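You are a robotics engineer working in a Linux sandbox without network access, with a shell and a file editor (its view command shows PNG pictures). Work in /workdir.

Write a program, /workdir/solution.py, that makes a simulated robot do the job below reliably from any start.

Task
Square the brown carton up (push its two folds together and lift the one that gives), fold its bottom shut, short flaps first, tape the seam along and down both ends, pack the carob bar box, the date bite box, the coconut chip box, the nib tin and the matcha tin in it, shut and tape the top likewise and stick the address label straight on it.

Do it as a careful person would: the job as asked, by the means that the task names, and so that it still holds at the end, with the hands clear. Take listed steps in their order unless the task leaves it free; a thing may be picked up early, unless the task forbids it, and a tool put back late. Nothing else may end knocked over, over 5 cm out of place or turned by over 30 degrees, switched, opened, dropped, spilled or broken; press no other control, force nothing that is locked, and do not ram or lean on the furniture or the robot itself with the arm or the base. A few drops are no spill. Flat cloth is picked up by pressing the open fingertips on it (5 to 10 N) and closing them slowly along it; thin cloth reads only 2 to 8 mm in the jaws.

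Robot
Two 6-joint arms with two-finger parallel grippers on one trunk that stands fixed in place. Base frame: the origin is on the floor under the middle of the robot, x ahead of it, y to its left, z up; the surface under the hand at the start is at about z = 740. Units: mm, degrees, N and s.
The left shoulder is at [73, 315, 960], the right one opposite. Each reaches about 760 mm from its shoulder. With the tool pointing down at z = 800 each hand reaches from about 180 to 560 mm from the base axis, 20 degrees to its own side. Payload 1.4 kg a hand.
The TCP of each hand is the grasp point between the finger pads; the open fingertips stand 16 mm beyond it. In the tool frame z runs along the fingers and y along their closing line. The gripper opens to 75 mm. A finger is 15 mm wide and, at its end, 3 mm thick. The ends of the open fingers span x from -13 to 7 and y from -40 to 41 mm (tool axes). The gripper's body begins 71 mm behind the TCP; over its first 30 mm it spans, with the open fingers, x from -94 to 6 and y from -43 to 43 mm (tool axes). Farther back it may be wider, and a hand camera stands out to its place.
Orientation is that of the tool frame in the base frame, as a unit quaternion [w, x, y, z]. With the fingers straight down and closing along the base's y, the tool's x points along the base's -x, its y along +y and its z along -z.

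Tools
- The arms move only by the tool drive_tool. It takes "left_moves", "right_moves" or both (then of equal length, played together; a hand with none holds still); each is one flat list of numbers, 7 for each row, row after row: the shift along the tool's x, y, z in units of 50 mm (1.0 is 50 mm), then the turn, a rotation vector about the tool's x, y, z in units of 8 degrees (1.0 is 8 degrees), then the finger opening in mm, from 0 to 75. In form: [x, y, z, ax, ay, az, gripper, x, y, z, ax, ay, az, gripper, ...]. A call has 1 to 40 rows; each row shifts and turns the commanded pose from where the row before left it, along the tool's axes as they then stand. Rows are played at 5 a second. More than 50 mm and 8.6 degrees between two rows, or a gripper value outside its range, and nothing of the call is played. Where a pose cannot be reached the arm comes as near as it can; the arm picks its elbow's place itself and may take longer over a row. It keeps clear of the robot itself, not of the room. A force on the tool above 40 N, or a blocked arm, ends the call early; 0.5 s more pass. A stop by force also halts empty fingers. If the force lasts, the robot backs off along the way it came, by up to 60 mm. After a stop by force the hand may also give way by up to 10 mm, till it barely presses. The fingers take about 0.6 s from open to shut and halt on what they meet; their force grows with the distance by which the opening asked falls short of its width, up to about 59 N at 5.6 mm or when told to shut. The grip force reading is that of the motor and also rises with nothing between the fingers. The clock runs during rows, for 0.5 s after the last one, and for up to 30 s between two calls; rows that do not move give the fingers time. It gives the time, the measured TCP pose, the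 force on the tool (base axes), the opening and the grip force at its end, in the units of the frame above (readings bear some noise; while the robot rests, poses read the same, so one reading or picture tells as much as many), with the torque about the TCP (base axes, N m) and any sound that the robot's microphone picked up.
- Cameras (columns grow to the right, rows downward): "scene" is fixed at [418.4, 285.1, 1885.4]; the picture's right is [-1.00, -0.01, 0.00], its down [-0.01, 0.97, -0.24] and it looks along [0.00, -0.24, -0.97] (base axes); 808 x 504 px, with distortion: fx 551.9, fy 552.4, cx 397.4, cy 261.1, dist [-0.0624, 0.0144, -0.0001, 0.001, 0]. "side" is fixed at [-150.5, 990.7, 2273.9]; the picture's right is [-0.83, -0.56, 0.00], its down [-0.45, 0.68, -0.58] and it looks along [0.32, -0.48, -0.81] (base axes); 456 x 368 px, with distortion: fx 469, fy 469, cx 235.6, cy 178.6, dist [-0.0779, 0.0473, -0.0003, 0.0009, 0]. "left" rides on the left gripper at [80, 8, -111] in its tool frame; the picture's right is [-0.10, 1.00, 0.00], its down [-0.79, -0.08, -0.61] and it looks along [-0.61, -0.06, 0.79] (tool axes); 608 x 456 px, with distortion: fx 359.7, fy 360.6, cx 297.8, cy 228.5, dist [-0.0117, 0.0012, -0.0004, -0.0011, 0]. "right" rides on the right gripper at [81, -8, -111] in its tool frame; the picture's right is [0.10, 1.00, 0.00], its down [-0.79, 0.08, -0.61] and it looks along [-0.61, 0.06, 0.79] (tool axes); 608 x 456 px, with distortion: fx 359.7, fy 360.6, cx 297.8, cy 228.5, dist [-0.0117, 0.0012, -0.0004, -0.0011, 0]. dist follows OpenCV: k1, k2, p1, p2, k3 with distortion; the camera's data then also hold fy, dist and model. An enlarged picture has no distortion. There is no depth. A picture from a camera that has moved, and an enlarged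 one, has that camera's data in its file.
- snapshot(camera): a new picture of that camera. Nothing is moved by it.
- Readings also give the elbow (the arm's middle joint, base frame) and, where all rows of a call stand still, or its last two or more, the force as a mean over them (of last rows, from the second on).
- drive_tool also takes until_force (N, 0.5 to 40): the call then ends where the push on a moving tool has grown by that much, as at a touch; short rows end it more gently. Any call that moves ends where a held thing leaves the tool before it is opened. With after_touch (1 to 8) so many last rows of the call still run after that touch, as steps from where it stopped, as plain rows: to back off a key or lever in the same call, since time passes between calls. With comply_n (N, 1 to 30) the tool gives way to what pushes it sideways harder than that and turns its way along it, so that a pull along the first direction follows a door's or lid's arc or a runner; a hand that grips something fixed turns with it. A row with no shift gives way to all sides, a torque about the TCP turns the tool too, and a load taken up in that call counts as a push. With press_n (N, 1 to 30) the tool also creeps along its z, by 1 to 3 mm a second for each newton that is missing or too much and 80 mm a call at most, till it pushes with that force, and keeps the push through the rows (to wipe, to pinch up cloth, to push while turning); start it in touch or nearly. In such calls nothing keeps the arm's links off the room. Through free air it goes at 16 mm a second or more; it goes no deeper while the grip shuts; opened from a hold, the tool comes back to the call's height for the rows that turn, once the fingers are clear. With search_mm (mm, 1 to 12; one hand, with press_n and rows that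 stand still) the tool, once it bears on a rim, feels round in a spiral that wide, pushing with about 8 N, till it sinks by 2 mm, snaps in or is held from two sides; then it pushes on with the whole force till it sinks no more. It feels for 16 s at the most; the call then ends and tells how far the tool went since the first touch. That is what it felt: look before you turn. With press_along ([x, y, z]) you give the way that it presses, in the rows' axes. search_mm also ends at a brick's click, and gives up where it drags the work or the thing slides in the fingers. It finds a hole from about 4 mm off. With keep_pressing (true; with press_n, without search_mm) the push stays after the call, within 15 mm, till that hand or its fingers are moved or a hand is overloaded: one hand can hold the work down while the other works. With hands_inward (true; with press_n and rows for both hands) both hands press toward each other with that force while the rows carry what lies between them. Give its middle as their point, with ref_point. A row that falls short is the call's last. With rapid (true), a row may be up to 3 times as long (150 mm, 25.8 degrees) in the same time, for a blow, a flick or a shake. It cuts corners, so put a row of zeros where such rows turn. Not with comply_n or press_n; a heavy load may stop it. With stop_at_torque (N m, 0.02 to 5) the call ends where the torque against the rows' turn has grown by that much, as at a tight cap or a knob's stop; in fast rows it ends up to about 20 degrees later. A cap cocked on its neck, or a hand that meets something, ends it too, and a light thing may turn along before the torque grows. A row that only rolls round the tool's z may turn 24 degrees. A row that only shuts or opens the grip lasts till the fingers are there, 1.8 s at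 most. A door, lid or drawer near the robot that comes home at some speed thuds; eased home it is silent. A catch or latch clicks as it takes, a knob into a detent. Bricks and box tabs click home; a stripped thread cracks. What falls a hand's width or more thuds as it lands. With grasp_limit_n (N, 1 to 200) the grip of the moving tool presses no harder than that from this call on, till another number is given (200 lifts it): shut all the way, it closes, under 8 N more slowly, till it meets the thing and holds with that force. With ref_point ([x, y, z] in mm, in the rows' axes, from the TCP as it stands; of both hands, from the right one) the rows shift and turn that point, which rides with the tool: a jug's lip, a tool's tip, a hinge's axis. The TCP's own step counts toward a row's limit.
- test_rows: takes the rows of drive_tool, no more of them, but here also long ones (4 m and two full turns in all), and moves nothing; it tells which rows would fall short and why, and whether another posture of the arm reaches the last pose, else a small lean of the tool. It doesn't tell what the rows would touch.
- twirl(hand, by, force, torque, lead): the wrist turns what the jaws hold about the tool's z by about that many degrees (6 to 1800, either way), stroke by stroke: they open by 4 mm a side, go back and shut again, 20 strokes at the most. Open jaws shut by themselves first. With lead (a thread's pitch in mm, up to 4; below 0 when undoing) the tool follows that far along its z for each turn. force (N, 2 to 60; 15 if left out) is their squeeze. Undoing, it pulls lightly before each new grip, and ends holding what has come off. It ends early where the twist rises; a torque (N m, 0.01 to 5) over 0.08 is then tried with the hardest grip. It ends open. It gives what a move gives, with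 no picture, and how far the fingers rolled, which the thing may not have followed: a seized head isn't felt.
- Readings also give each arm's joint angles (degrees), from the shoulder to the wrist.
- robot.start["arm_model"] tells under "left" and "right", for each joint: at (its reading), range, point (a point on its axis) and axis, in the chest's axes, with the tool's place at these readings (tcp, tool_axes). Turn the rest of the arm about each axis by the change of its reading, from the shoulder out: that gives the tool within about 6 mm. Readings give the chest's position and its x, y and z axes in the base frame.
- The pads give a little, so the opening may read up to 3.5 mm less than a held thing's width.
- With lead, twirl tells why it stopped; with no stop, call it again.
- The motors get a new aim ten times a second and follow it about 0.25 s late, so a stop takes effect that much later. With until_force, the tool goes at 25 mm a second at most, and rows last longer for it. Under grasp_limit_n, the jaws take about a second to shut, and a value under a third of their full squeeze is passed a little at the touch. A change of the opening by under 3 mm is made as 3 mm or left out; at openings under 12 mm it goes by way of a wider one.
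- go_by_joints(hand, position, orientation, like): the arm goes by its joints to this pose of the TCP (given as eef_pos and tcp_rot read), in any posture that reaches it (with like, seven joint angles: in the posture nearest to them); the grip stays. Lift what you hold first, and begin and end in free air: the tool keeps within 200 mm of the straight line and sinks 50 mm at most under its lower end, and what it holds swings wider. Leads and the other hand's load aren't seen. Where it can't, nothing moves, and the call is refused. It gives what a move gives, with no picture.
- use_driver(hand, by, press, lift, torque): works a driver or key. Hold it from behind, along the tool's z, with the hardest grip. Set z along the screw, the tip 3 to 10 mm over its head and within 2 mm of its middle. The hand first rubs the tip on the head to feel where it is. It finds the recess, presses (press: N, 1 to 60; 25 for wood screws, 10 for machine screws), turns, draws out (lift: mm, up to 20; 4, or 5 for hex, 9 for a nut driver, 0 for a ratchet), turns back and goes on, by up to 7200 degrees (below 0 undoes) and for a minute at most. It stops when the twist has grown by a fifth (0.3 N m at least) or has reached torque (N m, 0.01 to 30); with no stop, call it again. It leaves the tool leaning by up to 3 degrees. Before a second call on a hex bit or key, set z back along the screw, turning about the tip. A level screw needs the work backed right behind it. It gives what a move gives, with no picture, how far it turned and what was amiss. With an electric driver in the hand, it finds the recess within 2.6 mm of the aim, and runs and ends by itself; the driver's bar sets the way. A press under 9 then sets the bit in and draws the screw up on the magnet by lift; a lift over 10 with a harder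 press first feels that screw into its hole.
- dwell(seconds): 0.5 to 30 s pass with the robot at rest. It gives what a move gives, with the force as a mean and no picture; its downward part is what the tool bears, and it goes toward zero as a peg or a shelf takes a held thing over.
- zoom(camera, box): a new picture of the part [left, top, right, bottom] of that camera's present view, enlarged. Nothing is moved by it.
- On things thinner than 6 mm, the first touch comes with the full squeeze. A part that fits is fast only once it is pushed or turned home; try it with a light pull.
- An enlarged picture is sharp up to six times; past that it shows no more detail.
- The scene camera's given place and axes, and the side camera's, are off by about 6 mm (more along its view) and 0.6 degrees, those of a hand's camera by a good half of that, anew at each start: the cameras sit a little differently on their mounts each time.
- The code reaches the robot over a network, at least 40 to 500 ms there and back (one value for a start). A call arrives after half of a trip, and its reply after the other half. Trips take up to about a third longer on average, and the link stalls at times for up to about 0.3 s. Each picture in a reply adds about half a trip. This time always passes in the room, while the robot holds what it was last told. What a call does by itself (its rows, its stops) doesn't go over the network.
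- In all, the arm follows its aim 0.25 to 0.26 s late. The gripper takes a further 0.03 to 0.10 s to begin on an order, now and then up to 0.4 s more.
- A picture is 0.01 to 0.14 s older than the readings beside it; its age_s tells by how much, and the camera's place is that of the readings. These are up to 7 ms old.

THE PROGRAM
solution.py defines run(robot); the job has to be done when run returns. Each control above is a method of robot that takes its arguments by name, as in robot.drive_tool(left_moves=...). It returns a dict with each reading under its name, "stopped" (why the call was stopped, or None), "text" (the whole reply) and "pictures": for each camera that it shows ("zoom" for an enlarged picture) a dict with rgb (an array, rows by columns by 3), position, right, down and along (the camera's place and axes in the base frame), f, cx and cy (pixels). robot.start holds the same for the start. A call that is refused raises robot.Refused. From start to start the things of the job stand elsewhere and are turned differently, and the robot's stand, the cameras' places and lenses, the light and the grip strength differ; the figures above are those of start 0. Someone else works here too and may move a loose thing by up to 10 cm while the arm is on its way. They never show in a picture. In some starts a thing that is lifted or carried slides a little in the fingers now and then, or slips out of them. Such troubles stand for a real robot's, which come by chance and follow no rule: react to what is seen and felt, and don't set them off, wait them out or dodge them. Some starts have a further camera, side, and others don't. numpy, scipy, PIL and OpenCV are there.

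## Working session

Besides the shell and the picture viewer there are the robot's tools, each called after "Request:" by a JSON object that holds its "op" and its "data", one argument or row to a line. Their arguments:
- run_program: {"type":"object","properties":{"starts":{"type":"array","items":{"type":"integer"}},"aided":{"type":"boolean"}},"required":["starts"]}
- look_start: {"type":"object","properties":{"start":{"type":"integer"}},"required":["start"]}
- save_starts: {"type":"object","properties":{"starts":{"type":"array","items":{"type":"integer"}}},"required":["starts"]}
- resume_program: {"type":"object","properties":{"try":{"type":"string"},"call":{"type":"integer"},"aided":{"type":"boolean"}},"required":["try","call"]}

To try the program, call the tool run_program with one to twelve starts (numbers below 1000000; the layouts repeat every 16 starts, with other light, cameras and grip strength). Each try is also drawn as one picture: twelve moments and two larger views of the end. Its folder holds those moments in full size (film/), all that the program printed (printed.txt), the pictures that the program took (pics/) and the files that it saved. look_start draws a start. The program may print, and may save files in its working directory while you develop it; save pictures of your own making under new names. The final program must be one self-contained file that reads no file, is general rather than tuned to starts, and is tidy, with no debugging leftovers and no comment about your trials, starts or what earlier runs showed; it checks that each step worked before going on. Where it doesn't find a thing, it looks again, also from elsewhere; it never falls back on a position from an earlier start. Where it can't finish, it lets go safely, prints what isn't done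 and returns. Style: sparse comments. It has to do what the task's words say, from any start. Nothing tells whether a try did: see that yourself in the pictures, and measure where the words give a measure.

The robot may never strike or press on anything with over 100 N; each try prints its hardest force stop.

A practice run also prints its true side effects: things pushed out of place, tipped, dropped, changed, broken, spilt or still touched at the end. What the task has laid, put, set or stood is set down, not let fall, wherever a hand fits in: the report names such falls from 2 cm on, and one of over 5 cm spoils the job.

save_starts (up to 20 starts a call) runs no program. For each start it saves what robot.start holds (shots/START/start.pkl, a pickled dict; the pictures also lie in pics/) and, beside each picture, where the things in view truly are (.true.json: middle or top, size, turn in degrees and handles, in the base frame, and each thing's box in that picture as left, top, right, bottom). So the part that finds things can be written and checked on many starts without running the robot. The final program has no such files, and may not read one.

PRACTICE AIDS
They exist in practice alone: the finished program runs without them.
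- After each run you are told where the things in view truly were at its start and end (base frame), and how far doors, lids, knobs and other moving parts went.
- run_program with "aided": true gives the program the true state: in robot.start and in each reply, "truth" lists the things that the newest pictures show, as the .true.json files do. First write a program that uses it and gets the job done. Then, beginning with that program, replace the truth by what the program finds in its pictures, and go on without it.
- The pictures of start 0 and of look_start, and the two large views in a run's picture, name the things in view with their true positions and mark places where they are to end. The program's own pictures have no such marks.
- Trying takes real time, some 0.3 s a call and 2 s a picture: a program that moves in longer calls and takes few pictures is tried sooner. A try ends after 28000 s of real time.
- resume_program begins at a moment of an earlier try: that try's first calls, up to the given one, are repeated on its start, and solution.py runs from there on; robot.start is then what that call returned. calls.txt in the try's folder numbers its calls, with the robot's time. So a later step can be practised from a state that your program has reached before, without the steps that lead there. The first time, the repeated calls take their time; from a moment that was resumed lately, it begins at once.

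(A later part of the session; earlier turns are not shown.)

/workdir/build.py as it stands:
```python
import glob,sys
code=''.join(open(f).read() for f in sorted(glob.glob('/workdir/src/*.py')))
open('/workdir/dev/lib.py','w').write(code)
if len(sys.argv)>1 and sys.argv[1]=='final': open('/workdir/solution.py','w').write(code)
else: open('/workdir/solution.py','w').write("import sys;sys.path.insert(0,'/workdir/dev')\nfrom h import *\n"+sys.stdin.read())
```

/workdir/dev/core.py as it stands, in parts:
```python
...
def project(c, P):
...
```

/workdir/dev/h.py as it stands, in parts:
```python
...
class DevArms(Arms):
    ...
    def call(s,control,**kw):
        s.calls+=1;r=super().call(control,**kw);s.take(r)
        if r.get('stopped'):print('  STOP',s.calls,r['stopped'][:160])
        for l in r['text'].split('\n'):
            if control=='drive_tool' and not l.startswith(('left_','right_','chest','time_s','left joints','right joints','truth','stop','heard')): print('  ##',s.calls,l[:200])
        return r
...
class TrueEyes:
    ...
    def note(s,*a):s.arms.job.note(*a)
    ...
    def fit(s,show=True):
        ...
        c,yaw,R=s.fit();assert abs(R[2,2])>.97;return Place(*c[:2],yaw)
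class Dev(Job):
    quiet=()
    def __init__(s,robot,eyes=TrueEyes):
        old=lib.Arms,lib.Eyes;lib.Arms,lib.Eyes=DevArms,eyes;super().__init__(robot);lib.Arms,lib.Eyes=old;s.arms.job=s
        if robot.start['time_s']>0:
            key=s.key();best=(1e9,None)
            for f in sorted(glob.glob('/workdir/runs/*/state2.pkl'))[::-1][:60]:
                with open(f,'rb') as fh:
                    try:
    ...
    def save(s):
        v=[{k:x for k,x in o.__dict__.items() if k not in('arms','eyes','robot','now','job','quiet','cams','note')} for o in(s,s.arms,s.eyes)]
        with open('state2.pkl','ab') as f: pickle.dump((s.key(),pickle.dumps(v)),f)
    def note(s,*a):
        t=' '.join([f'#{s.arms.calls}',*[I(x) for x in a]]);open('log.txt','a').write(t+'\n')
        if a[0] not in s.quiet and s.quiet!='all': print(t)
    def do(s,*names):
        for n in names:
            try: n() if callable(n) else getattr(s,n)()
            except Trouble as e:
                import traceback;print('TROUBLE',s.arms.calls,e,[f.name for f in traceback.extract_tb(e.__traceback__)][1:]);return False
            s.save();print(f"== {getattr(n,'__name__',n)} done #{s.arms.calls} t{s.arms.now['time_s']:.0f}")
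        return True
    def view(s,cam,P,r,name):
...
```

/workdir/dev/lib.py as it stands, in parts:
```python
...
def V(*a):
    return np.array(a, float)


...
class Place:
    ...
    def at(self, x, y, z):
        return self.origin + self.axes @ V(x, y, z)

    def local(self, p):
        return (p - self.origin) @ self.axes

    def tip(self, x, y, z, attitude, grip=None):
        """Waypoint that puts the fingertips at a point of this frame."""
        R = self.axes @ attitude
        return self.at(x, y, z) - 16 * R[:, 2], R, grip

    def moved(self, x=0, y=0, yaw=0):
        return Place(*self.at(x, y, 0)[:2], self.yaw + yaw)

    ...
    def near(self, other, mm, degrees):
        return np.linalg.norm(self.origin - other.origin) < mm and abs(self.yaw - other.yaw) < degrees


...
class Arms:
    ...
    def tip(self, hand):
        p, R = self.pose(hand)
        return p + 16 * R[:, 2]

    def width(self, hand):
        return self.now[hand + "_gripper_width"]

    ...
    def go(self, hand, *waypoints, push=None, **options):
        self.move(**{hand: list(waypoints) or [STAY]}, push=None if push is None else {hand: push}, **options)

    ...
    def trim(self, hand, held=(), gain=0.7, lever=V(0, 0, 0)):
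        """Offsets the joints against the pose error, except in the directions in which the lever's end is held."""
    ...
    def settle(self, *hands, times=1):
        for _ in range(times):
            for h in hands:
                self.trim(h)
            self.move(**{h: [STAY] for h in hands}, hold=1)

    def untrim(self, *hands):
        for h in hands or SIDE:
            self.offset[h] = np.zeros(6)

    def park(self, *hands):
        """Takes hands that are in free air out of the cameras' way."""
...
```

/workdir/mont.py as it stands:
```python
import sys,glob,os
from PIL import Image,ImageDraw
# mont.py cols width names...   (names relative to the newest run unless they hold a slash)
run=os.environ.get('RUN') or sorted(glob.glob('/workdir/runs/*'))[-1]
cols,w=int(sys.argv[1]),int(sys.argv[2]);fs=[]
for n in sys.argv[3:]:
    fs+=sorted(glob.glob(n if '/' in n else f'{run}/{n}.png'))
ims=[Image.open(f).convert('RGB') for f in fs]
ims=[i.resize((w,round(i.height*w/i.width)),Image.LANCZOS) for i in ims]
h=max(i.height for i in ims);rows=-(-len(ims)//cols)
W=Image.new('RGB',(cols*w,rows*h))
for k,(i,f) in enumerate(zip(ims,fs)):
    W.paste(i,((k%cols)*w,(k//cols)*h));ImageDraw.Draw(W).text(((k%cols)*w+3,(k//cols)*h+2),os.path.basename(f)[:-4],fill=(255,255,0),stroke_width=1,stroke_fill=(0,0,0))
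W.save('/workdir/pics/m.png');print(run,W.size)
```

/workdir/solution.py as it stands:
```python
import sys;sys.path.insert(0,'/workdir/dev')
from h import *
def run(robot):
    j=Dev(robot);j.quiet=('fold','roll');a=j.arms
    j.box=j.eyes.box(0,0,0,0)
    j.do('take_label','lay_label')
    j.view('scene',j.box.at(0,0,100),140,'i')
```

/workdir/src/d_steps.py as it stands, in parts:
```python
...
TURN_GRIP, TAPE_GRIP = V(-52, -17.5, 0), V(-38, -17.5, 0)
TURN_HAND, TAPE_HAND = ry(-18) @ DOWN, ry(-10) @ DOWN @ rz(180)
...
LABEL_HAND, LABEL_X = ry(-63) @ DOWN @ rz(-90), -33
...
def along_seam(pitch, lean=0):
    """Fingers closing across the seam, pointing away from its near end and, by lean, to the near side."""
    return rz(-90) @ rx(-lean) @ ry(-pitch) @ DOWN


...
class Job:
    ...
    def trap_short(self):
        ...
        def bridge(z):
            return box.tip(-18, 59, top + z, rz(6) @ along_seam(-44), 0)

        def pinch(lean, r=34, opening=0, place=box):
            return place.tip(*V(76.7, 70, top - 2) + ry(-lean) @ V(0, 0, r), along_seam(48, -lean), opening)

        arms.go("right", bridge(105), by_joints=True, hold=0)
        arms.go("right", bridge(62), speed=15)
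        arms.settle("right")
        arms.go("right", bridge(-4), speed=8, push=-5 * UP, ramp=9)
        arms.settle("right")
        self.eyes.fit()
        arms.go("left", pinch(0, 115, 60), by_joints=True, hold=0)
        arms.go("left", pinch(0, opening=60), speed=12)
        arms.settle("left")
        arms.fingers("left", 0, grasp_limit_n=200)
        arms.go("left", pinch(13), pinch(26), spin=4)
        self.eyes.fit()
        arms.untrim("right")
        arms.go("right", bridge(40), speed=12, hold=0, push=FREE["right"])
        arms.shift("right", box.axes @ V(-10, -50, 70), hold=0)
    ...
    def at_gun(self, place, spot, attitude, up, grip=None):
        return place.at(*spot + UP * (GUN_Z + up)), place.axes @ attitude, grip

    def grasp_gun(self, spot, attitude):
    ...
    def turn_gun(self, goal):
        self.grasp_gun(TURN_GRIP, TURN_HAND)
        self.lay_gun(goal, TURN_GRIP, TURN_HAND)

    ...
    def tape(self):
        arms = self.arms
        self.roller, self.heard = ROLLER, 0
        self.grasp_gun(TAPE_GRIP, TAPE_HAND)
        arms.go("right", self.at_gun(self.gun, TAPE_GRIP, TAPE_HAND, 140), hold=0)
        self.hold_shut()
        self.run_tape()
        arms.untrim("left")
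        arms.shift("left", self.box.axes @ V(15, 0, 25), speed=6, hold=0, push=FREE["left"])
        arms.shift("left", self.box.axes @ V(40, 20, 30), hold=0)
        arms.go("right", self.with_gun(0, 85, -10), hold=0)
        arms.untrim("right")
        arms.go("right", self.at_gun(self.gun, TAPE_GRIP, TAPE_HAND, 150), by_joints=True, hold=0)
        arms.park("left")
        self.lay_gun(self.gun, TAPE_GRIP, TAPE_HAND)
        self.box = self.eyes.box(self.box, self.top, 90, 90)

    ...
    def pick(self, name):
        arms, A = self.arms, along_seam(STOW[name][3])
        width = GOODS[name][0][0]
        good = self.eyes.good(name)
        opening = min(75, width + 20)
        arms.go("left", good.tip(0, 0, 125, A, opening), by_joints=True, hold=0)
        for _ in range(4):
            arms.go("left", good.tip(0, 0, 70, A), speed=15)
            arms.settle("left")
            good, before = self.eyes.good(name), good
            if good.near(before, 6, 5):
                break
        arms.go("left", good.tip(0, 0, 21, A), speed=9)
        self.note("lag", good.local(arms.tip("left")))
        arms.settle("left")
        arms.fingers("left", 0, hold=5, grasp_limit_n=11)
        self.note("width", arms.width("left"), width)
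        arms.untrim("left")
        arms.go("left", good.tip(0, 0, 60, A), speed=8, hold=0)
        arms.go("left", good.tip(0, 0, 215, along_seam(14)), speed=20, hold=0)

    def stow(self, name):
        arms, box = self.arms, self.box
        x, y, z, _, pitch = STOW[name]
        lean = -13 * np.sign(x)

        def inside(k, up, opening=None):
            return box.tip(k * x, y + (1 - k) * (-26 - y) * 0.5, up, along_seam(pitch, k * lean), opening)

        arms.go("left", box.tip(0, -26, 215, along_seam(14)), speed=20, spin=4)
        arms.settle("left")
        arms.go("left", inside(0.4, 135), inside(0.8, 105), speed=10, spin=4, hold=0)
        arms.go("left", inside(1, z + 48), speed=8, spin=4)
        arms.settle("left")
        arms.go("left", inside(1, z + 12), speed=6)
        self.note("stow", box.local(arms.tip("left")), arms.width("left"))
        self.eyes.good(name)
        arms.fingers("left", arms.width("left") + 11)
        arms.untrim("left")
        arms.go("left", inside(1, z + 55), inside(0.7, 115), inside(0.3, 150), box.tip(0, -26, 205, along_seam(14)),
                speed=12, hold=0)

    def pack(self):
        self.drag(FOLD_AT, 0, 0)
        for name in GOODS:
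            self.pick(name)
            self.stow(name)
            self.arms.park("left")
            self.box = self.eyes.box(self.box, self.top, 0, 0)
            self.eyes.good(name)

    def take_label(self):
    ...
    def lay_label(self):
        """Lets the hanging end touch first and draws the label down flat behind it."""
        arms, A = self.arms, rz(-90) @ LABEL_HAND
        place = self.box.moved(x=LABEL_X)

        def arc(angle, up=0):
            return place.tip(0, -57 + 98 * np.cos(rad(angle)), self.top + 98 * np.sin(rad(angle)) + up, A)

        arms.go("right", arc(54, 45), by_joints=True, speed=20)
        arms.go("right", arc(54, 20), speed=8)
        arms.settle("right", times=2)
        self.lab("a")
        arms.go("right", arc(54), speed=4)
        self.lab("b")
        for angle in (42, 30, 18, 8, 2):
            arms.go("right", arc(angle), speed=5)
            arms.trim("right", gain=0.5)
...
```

View /workdir/pics/m.png

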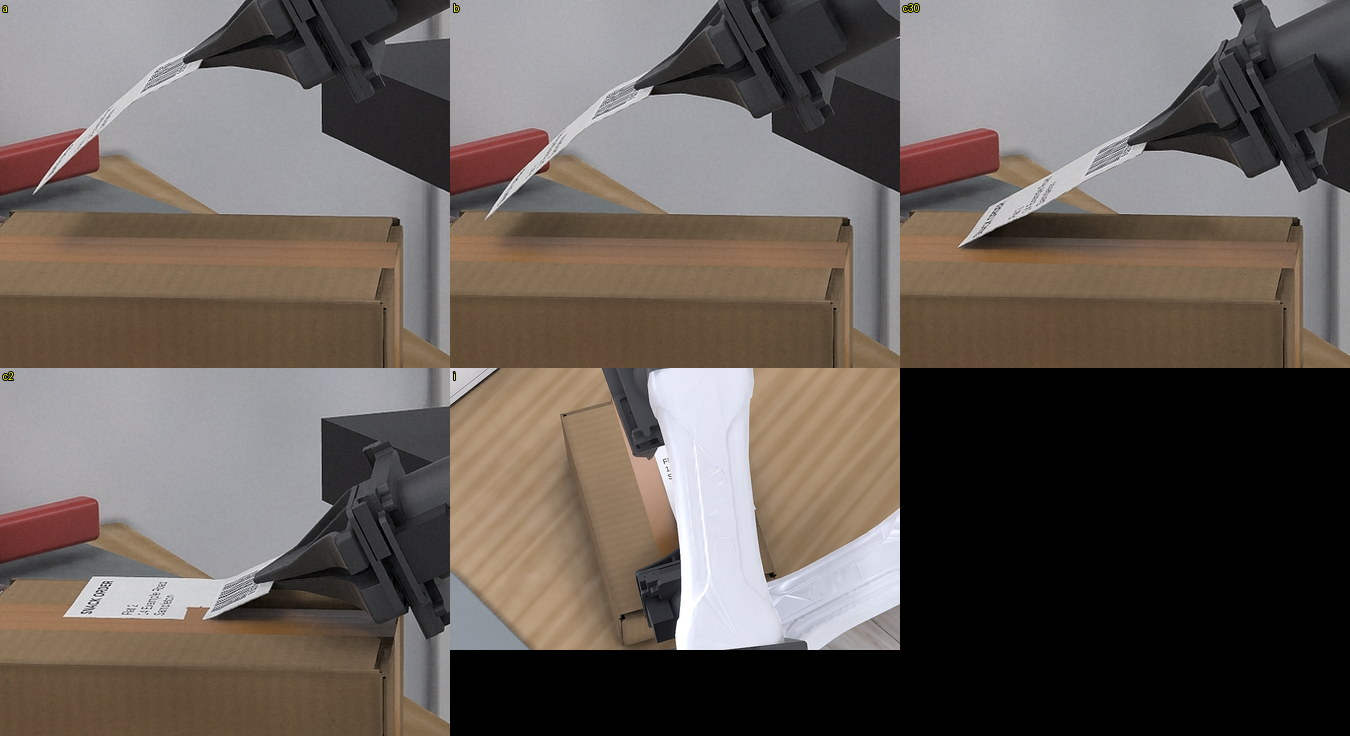

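```bash
cd /workdir && python - <<'E'
s=open('/workdir/src/d_steps.py').read()
a=s.index('        arms.go("right", arc(54, 45)');
s=s[:a]+'''        arms.go("right", arc(44, 50), by_joints=True, speed=20)
        arms.go("right", arc(44, 28), speed=8)
        arms.settle("right", times=2)
        for angle in (44, 32, 20, 10, 4):
            arms.go("right", arc(angle, 4), speed=5)
            arms.trim("right", gain=0.5)
        self.lab("c")
        arms.go("right", arc(4, 8)[:2] + (10,), hold=4)
        self.lab("e")
        arms.go("right", place.tip(0, 62, self.top + 16, A), speed=3)
        self.lab("f")
        arms.untrim()
        arms.go("right", place.tip(0, 100, self.top + 25, A), speed=6)
        self.lab("g")
        arms.go("right", place.tip(0, 100, self.top + 70, A), hold=0)
        arms.park("right")
        self.lab("h")
'''
open('/workdir/src/d_steps.py','w').write(s)
E
python build.py <<'E'
def run(robot):
    j=Dev(robot);j.quiet=('fold','roll');a=j.arms
    j.box=j.eyes.box(0,0,0,0)
    j.do('lay_label')
    j.eyes.fit();j.view('scene',j.box.at(0,0,100),140,'i')
E
sed -n '554,560p' runs/097_start9/calls.txt
```

```text
554 865.3 s drive_tool
555 868.4 s drive_tool
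556 870.8 s drive_tool
557 876.6 s drive_tool
558 878.4 s drive_tool
559 879.4 s drive_tool
560 880.3 s drive_tool
```

Request:
{"op": "resume_program", "data": {
  "try": "097_start9",
  "call": 556,
  "aided": true
}}

```text
start 9: the program ran to its end; ended at 904 s after 32 calls; force stops 0; side effects: none; picture: runs/098_start9/film.png
truly, at the start (base frame, mm): brown carton middle [396.0, -24.0, 742.0], turned -99.0 degrees; carob bar box middle [319.0, 270.0, 764.0], turned -92.0 degrees; brown carton inside top [352.0, -18.0, 818.0], turned -99.0 degrees; date bite box middle [399.0, 267.0, 766.0], turned -92.0 degrees; coconut chip box middle [474.0, 265.0, 766.0], turned -92.0 degrees; nib tin middle [547.0, 308.0, 767.0], turned -92.0 degrees; matcha tin middle [544.0, 218.0, 767.0], turned -92.0 degrees; address label middle [749.0, -386.0, 815.0], turned -64.0 degrees; brown carton front bottom flap middle [308.0, -11.0, 742.0], turned to 0.0 degrees (shut 90.0, open 0.0); brown carton left bottom flap middle [317.0, 23.0, 748.0], turned to 0.0 degrees (shut 90.0, open 0.0); brown carton back bottom flap middle [285.0, -159.0, 751.0], turned to 0.0 degrees (shut 90.0, open 0.0); brown carton left wall middle [401.0, 10.0, 748.0], turned to 2.0 degrees (shut 90.0, open 0.0); brown carton back wall middle [373.0, -172.0, 751.0], turned to 178.0 degrees (shut 90.0, open 0.0); brown carton front top flap middle [484.0, -38.0, 742.0], turned to 0.0 degrees (shut 90.0, open 0.0); brown carton left top flap middle [485.0, -3.0, 748.0], turned to 0.0 degrees (shut 90.0, open 0.0); brown carton back top flap middle [461.0, -186.0, 751.0], turned to 0.0 degrees (shut 90.0, open 0.0)
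truly, at the end (base frame, mm): brown carton middle [401.0, -84.0, 792.0], turned 149.0 degrees; address label middle [426.0, -53.0, 845.0], turned -122.0 degrees; red tape gun middle [449.0, -451.0, 777.0], turned 23.0 degrees; snack board middle [429.0, 266.0, 744.0], turned -92.0 degrees; tape gun board middle [451.0, -444.0, 744.0], turned -77.0 degrees; brown carton front top flap middle [420.0, -51.0, 843.0], turned to 90.2 degrees (shut 90.0, open 0.0); brown carton right top flap middle [377.0, 20.0, 839.0], turned to 89.8 degrees (shut 90.0, open 0.0); brown carton right wall middle [344.0, 40.0, 792.0], turned to 89.6 degrees (shut 90.0, open 0.0); brown carton left top flap middle [503.0, -56.0, 839.0], turned to 89.8 degrees (shut 90.0, open 0.0); brown carton back top flap middle [460.0, 16.0, 843.0], turned to 90.2 degrees (shut 90.0, open 0.0); brown carton back wall middle [479.0, 48.0, 792.0], turned to 90.4 degrees (shut 90.0, open 0.0); brown carton front bottom flap middle [420.0, -51.0, 742.0], turned to 90.0 degrees (shut 90.0, open 0.0); brown carton left wall middle [536.0, -75.0, 792.0], turned to 89.6 degrees (shut 90.0, open 0.0); brown carton right bottom flap middle [377.0, 20.0, 745.0], turned to 89.7 degrees (shut 90.0, open 0.0)
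truly, parts that move: brown carton front bottom flap turns from 90 (shut) to 0 (open) degrees: 0 at the start, 0 to 90 on the way, 90 at the end; brown carton left bottom flap turns from 90 (shut) to 0 (open) degrees: 0 at the start, 0 to 0 on the way, 0 at the end; brown carton back bottom flap turns from 90 (shut) to 0 (open) degrees: 0 at the start, 0 to 0 on the way, 0 at the end; brown carton left wall turns from 90 (shut) to 0 (open) degrees: 2 at the start, 2 to 89.6 on the way, 89.6 at the end; brown carton back wall turns from 90 (shut) to 0 (open) degrees: 178 at the start, 90.4 to 178 on the way, 90.4 at the end; brown carton front top flap turns from 90 (shut) to 0 (open) degrees: 0 at the start, 0 to 90.2 on the way, 90.2 at the end; brown carton left top flap turns from 90 (shut) to 0 (open) degrees: 0 at the start, 0 to 89.9 on the way, 89.8 at the end; brown carton back top flap turns from 90 (shut) to 0 (open) degrees: 0 at the start, 0 to 90.2 on the way, 90.2 at the end
resumed at 558 err 0.2
#560 box 440,-18,791 59 top 0,-1,100 bt90 lt90 rt90 lw90 rw90
#572 c -37,-8,114 -1 2 -1,18 tip -33,40,119 0
#575 e -37,-7,112 -1 0 -1,13 tip -34,40,121 10
#578 f -37,-6,105 -1 0 -1,-1 tip -33,61,125 10
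#581 g -37,-6,105 -1 0 -1,-1 tip -33,98,131 10
#586 h -37,-6,105 -1 0 -1,-1 tip -359,-46,256 10
== lay_label done #586 t903
#588 box 440,-18,791 59 top 0,0,100 fb90 bt90 ft90 lt90 rt90 lw90 rw90
```

```bash
cd /workdir && python mont.py 4 380 c e f i
```

```text
/workdir/runs/098_start9 (1520, 311)
```

View /workdir/pics/m.png

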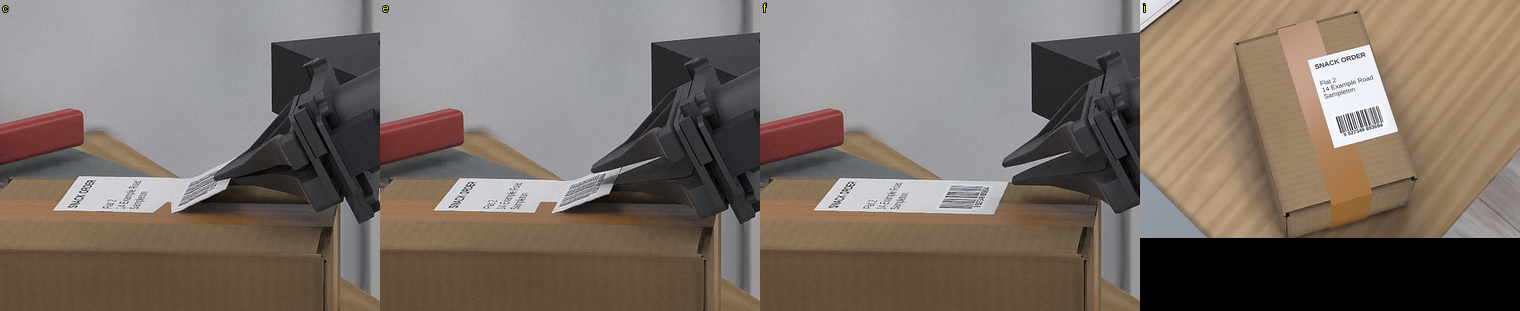

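```bash
cd /workdir && python - <<'E'
s=open('/workdir/src/d_steps.py').read()
a=s.index('        self.lab("c")');
s=s[:a]+'''        arms.go("right", arc(4, 8)[:2] + (10,), hold=4)
        arms.go("right", place.tip(0, 62, self.top + 16, A), speed=3, hold=0)
        arms.untrim()
        arms.go("right", place.tip(0, 100, self.top + 25, A), place.tip(0, 100, self.top + 70, A), speed=8, hold=0)
        arms.park("right")

    def press_label(self):
        arms, place, A = self.arms, self.box.moved(x=LABEL_X), along_seam(20)
        arms.go("left", place.tip(0, 0, self.top + 70, A, 54), by_joints=True, hold=0)
        arms.go("left", place.tip(0, 0, self.top + 25, A), speed=15)
        arms.settle("left")
        for opening in (54, 16):
            dabs = [place.tip(0, y, self.top + z, A, opening) for y in (0, -22, -44, 22, 44) for z in (20, -20, -20, 20)]
            arms.go("left", *dabs, speed=14)
        arms.go("left", place.tip(0, 44, self.top + 70, A), hold=0)
        arms.park("left")
'''
open('/workdir/src/d_steps.py','w').write(s)
E
python mont.py 3 520 shots/{0,1,2,3,4,5,6,7,8,10,12,13}/pics/000_scene.png
```

```text
/workdir/runs/098_start9 (1560, 1296)
```

View /workdir/pics/m.png

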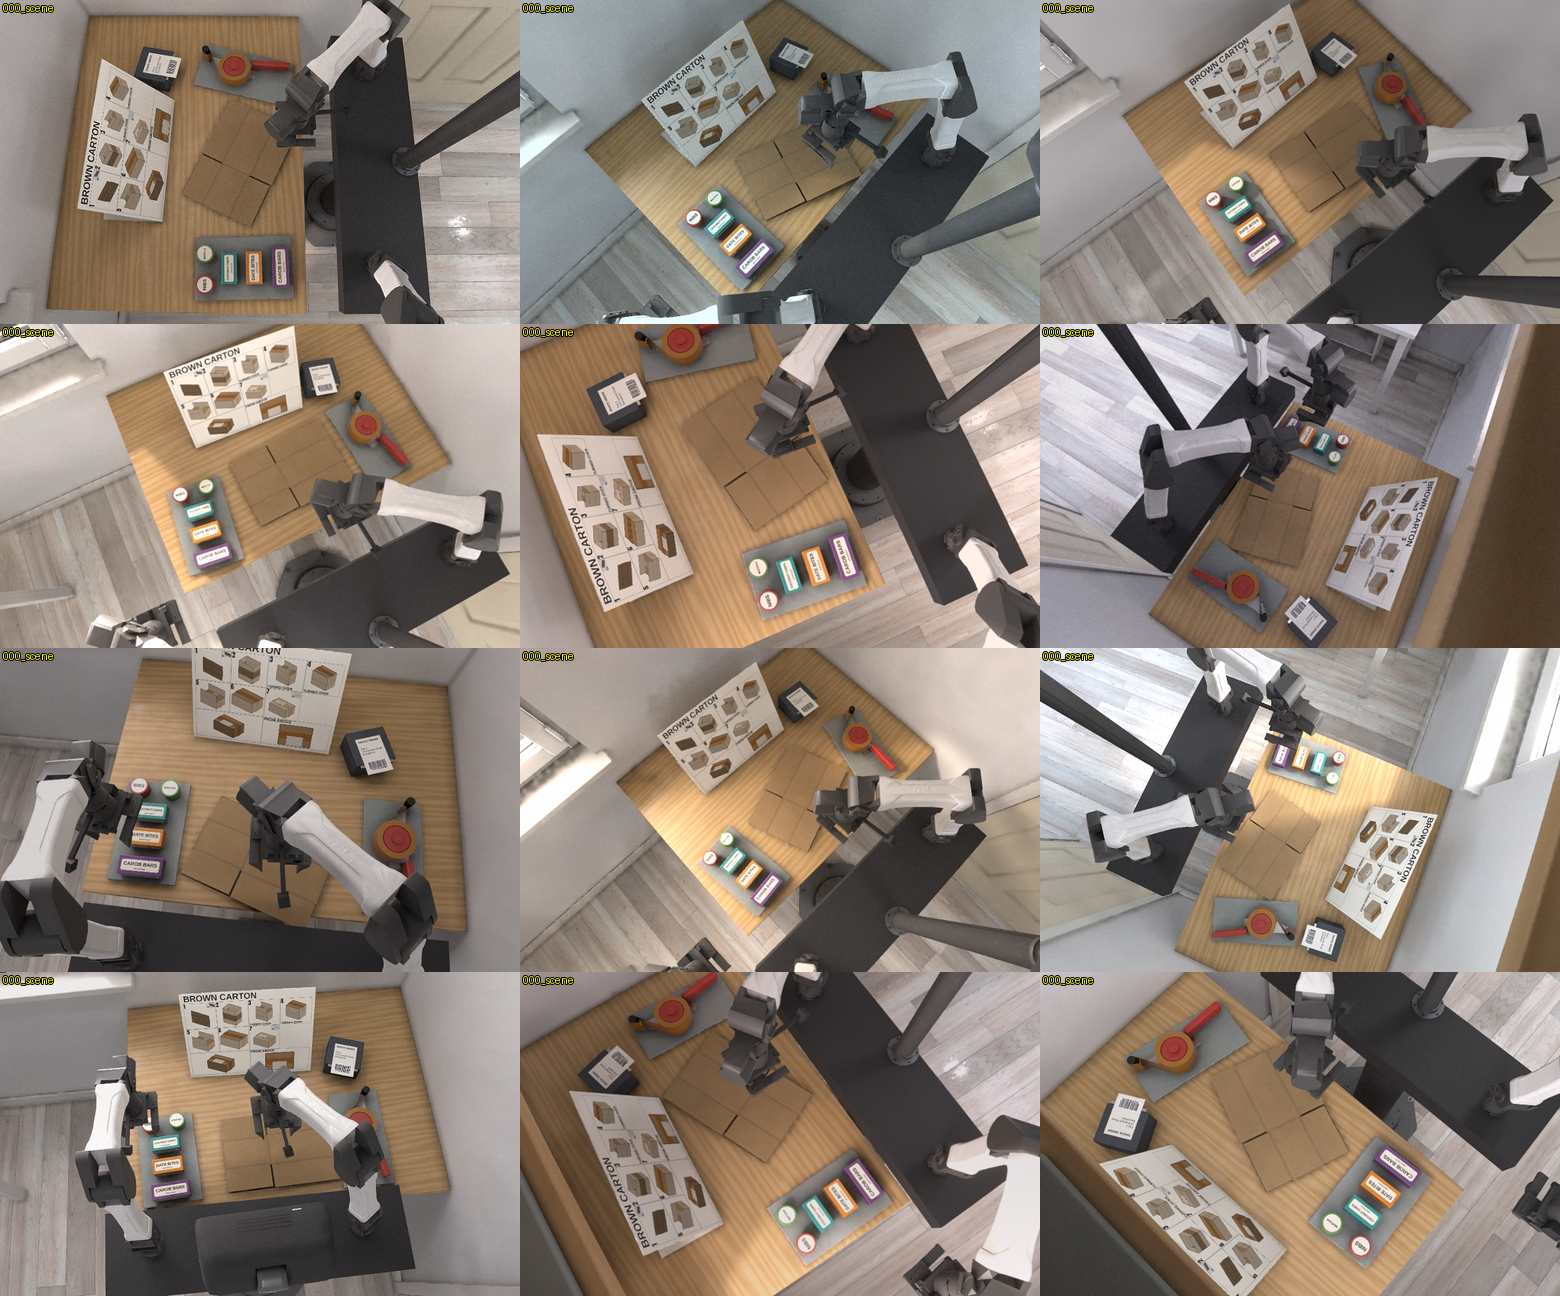

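```bash
cd /workdir && df -h . | tail -1 && du -sh runs && python - <<'E'
s=open('/workdir/src/d_steps.py').read()
s=s.replace('''        self.note("stow", box.local(arms.tip("left")), arms.width("left"))
        self.eyes.good(name)
''','''        self.note("stow", box.local(arms.tip("left")), arms.width("left"))
''')
s=s.replace('''            self.box = self.eyes.box(self.box, self.top, 0, 0)
            self.eyes.good(name)
''','''        self.box = self.eyes.box(self.box, self.top, 0, 0)
''')
s=s.replace("        self.eyes.fit()\n","")
s=s.replace("good, before = self.eyes.good(name), good","good, before = self.eyes.good(name, good), good")
s=s.replace('''        arms.settle("right")
        arms.go("right", self.at_gun(self.gun, spot, attitude, 0), speed=8)
''','''        arms.settle("right")
        self.eyes.gun_below(self.gun)
        arms.go("right", self.at_gun(self.gun, spot, attitude, 0), speed=8)
''')
s=s.replace('''        self.grasp_gun(TAPE_GRIP, TAPE_HAND)
        arms.go("right", self.at_gun(self.gun, TAPE_GRIP, TAPE_HAND, 140), hold=0)''','''        self.gun = self.eyes.gun(self.gun)
        self.grasp_gun(TAPE_GRIP, TAPE_HAND)
        arms.go("right", self.at_gun(self.gun, TAPE_GRIP, TAPE_HAND, 140), hold=0)''')
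s+='''
    def gun_back(self):
        if not self.gun.near(self.gun_home, 15, 8):
            self.turn_gun(self.gun_home)
'''
open('/workdir/src/d_steps.py','w').write(s)
s=open('/workdir/dev/h.py').read()
s=s.replace('''class Dev(Job):''','''class RecEyes(TrueEyes):
    """true eyes that keep the pictures"""
    def rec(s,kind,args,P=None,r=0,cam='scene'):
        a=s.arms;pics={cam:a.call('snapshot',camera=cam)['pictures'][cam]};n0=a.calls
        if r:
            c=pics[cam];uv=project(c,P);k=r*c['f']/((np.array(P)-c['position'])@c['along']);H,W=c['rgb'].shape[:2]
            box=[int(x) for x in(max(0,uv[0]-k*W/H),max(0,uv[1]-k),min(W,uv[0]+k*W/H),min(H,uv[1]+k))]
            try:pics['zoom']=a.call('zoom',camera=cam,box=box)['pictures']['zoom']
            except Trouble:pass
        T={k:t for k,t in a.truth.items() if t['seen']>=n0}
        pics={k:dict(p,rgb=cv2.imencode('.png',p['rgb'])[1]) for k,p in pics.items()}
        pickle.dump(dict(kind=kind,args=args,pics=pics,truth=T,old=dict(a.truth),now={k:v for k,v in a.now.items() if k not in('pictures','truth')}),open(f'look_{n0:04d}_{kind}.pkl','wb'))
        s.last=T;return T
    def snap(s,*cams): return s.last
    def survey(s):
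        s.rec('survey',(),V(430,-20,740),330);s.rec('side',(),cam='side') if 'side' in s.arms.robot.start['pictures'] else 0
        s.rec('survey',());super().survey()
    def flat(s,guess=None):
        s.rec('flat',(guess,),guess.at(0,-75,0) if guess else V(430,-70,740),230);return super().flat()
    def gun(s,guess=None):
        s.rec('gun',(guess,),s.arms.truth['red tape gun']['centre'],170);return super().gun()
    def gun_below(s,guess): s.rec('gun_below',(guess,),cam='right')
    def label(s,guess=None):
        if guess:s.rec('label_near',(guess,),cam='right')
        else:s.rec('label',(),s.arms.truth['address label']['centre'],110)
        return super().label()
    def good(s,name,guess=None):
        if guess:s.rec('good_below',(name,guess),cam='left')
        else:s.rec('good',(name,),s.arms.truth[name]['centre'],130 if 'carob' in name else 0)
        return super().good(name)
    def tube(s,guess):
        s.rec('tube',(guess,),guess.at(0,0,80),200);return super().tube(guess)
    def box(s,guess,top,short,long):
        s.rec('box',(guess,top,short,long),guess.at(0,0,top*.7),190 if top>150 else 170);return super().box(guess,top,short,long)
STEPS='survey lay_out square stand ready_gun fold_short trap_short fold_long tape turn_over pack fold_short trap_short fold_long tape gun_back take_label lay_label press_label'.split()
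class Dev(Job):''')
s=s.replace("if k not in('arms','eyes','robot','now','job','quiet','cams','note')","if k not in('arms','eyes','robot','now','job','quiet','cams','note','last')")
s=s.replace('''s.save();print(f"== {getattr(n,'__name__',n)} done #{s.arms.calls} t{s.arms.now['time_s']:.0f}")''','''s.save();print(f"{getattr(n,'__name__',n)}#{s.arms.calls}",end=' ');open('log.txt','a').write(f"== {getattr(n,'__name__',n)} done #{s.arms.calls} t{s.arms.now['time_s']:.0f}\\n")''')
open('/workdir/dev/h.py','w').write(s)
E
python build.py <<'E'
def run(robot):
    j=Dev(robot,RecEyes);j.quiet='all';a=j.arms
    j.do(*STEPS)
    j.eyes.box(j.box,j.top,90,90)
E
python -c "import solution"
```

```text
/dev/vda        252G  3.0G   79G   4% /
1.5G	runs
```

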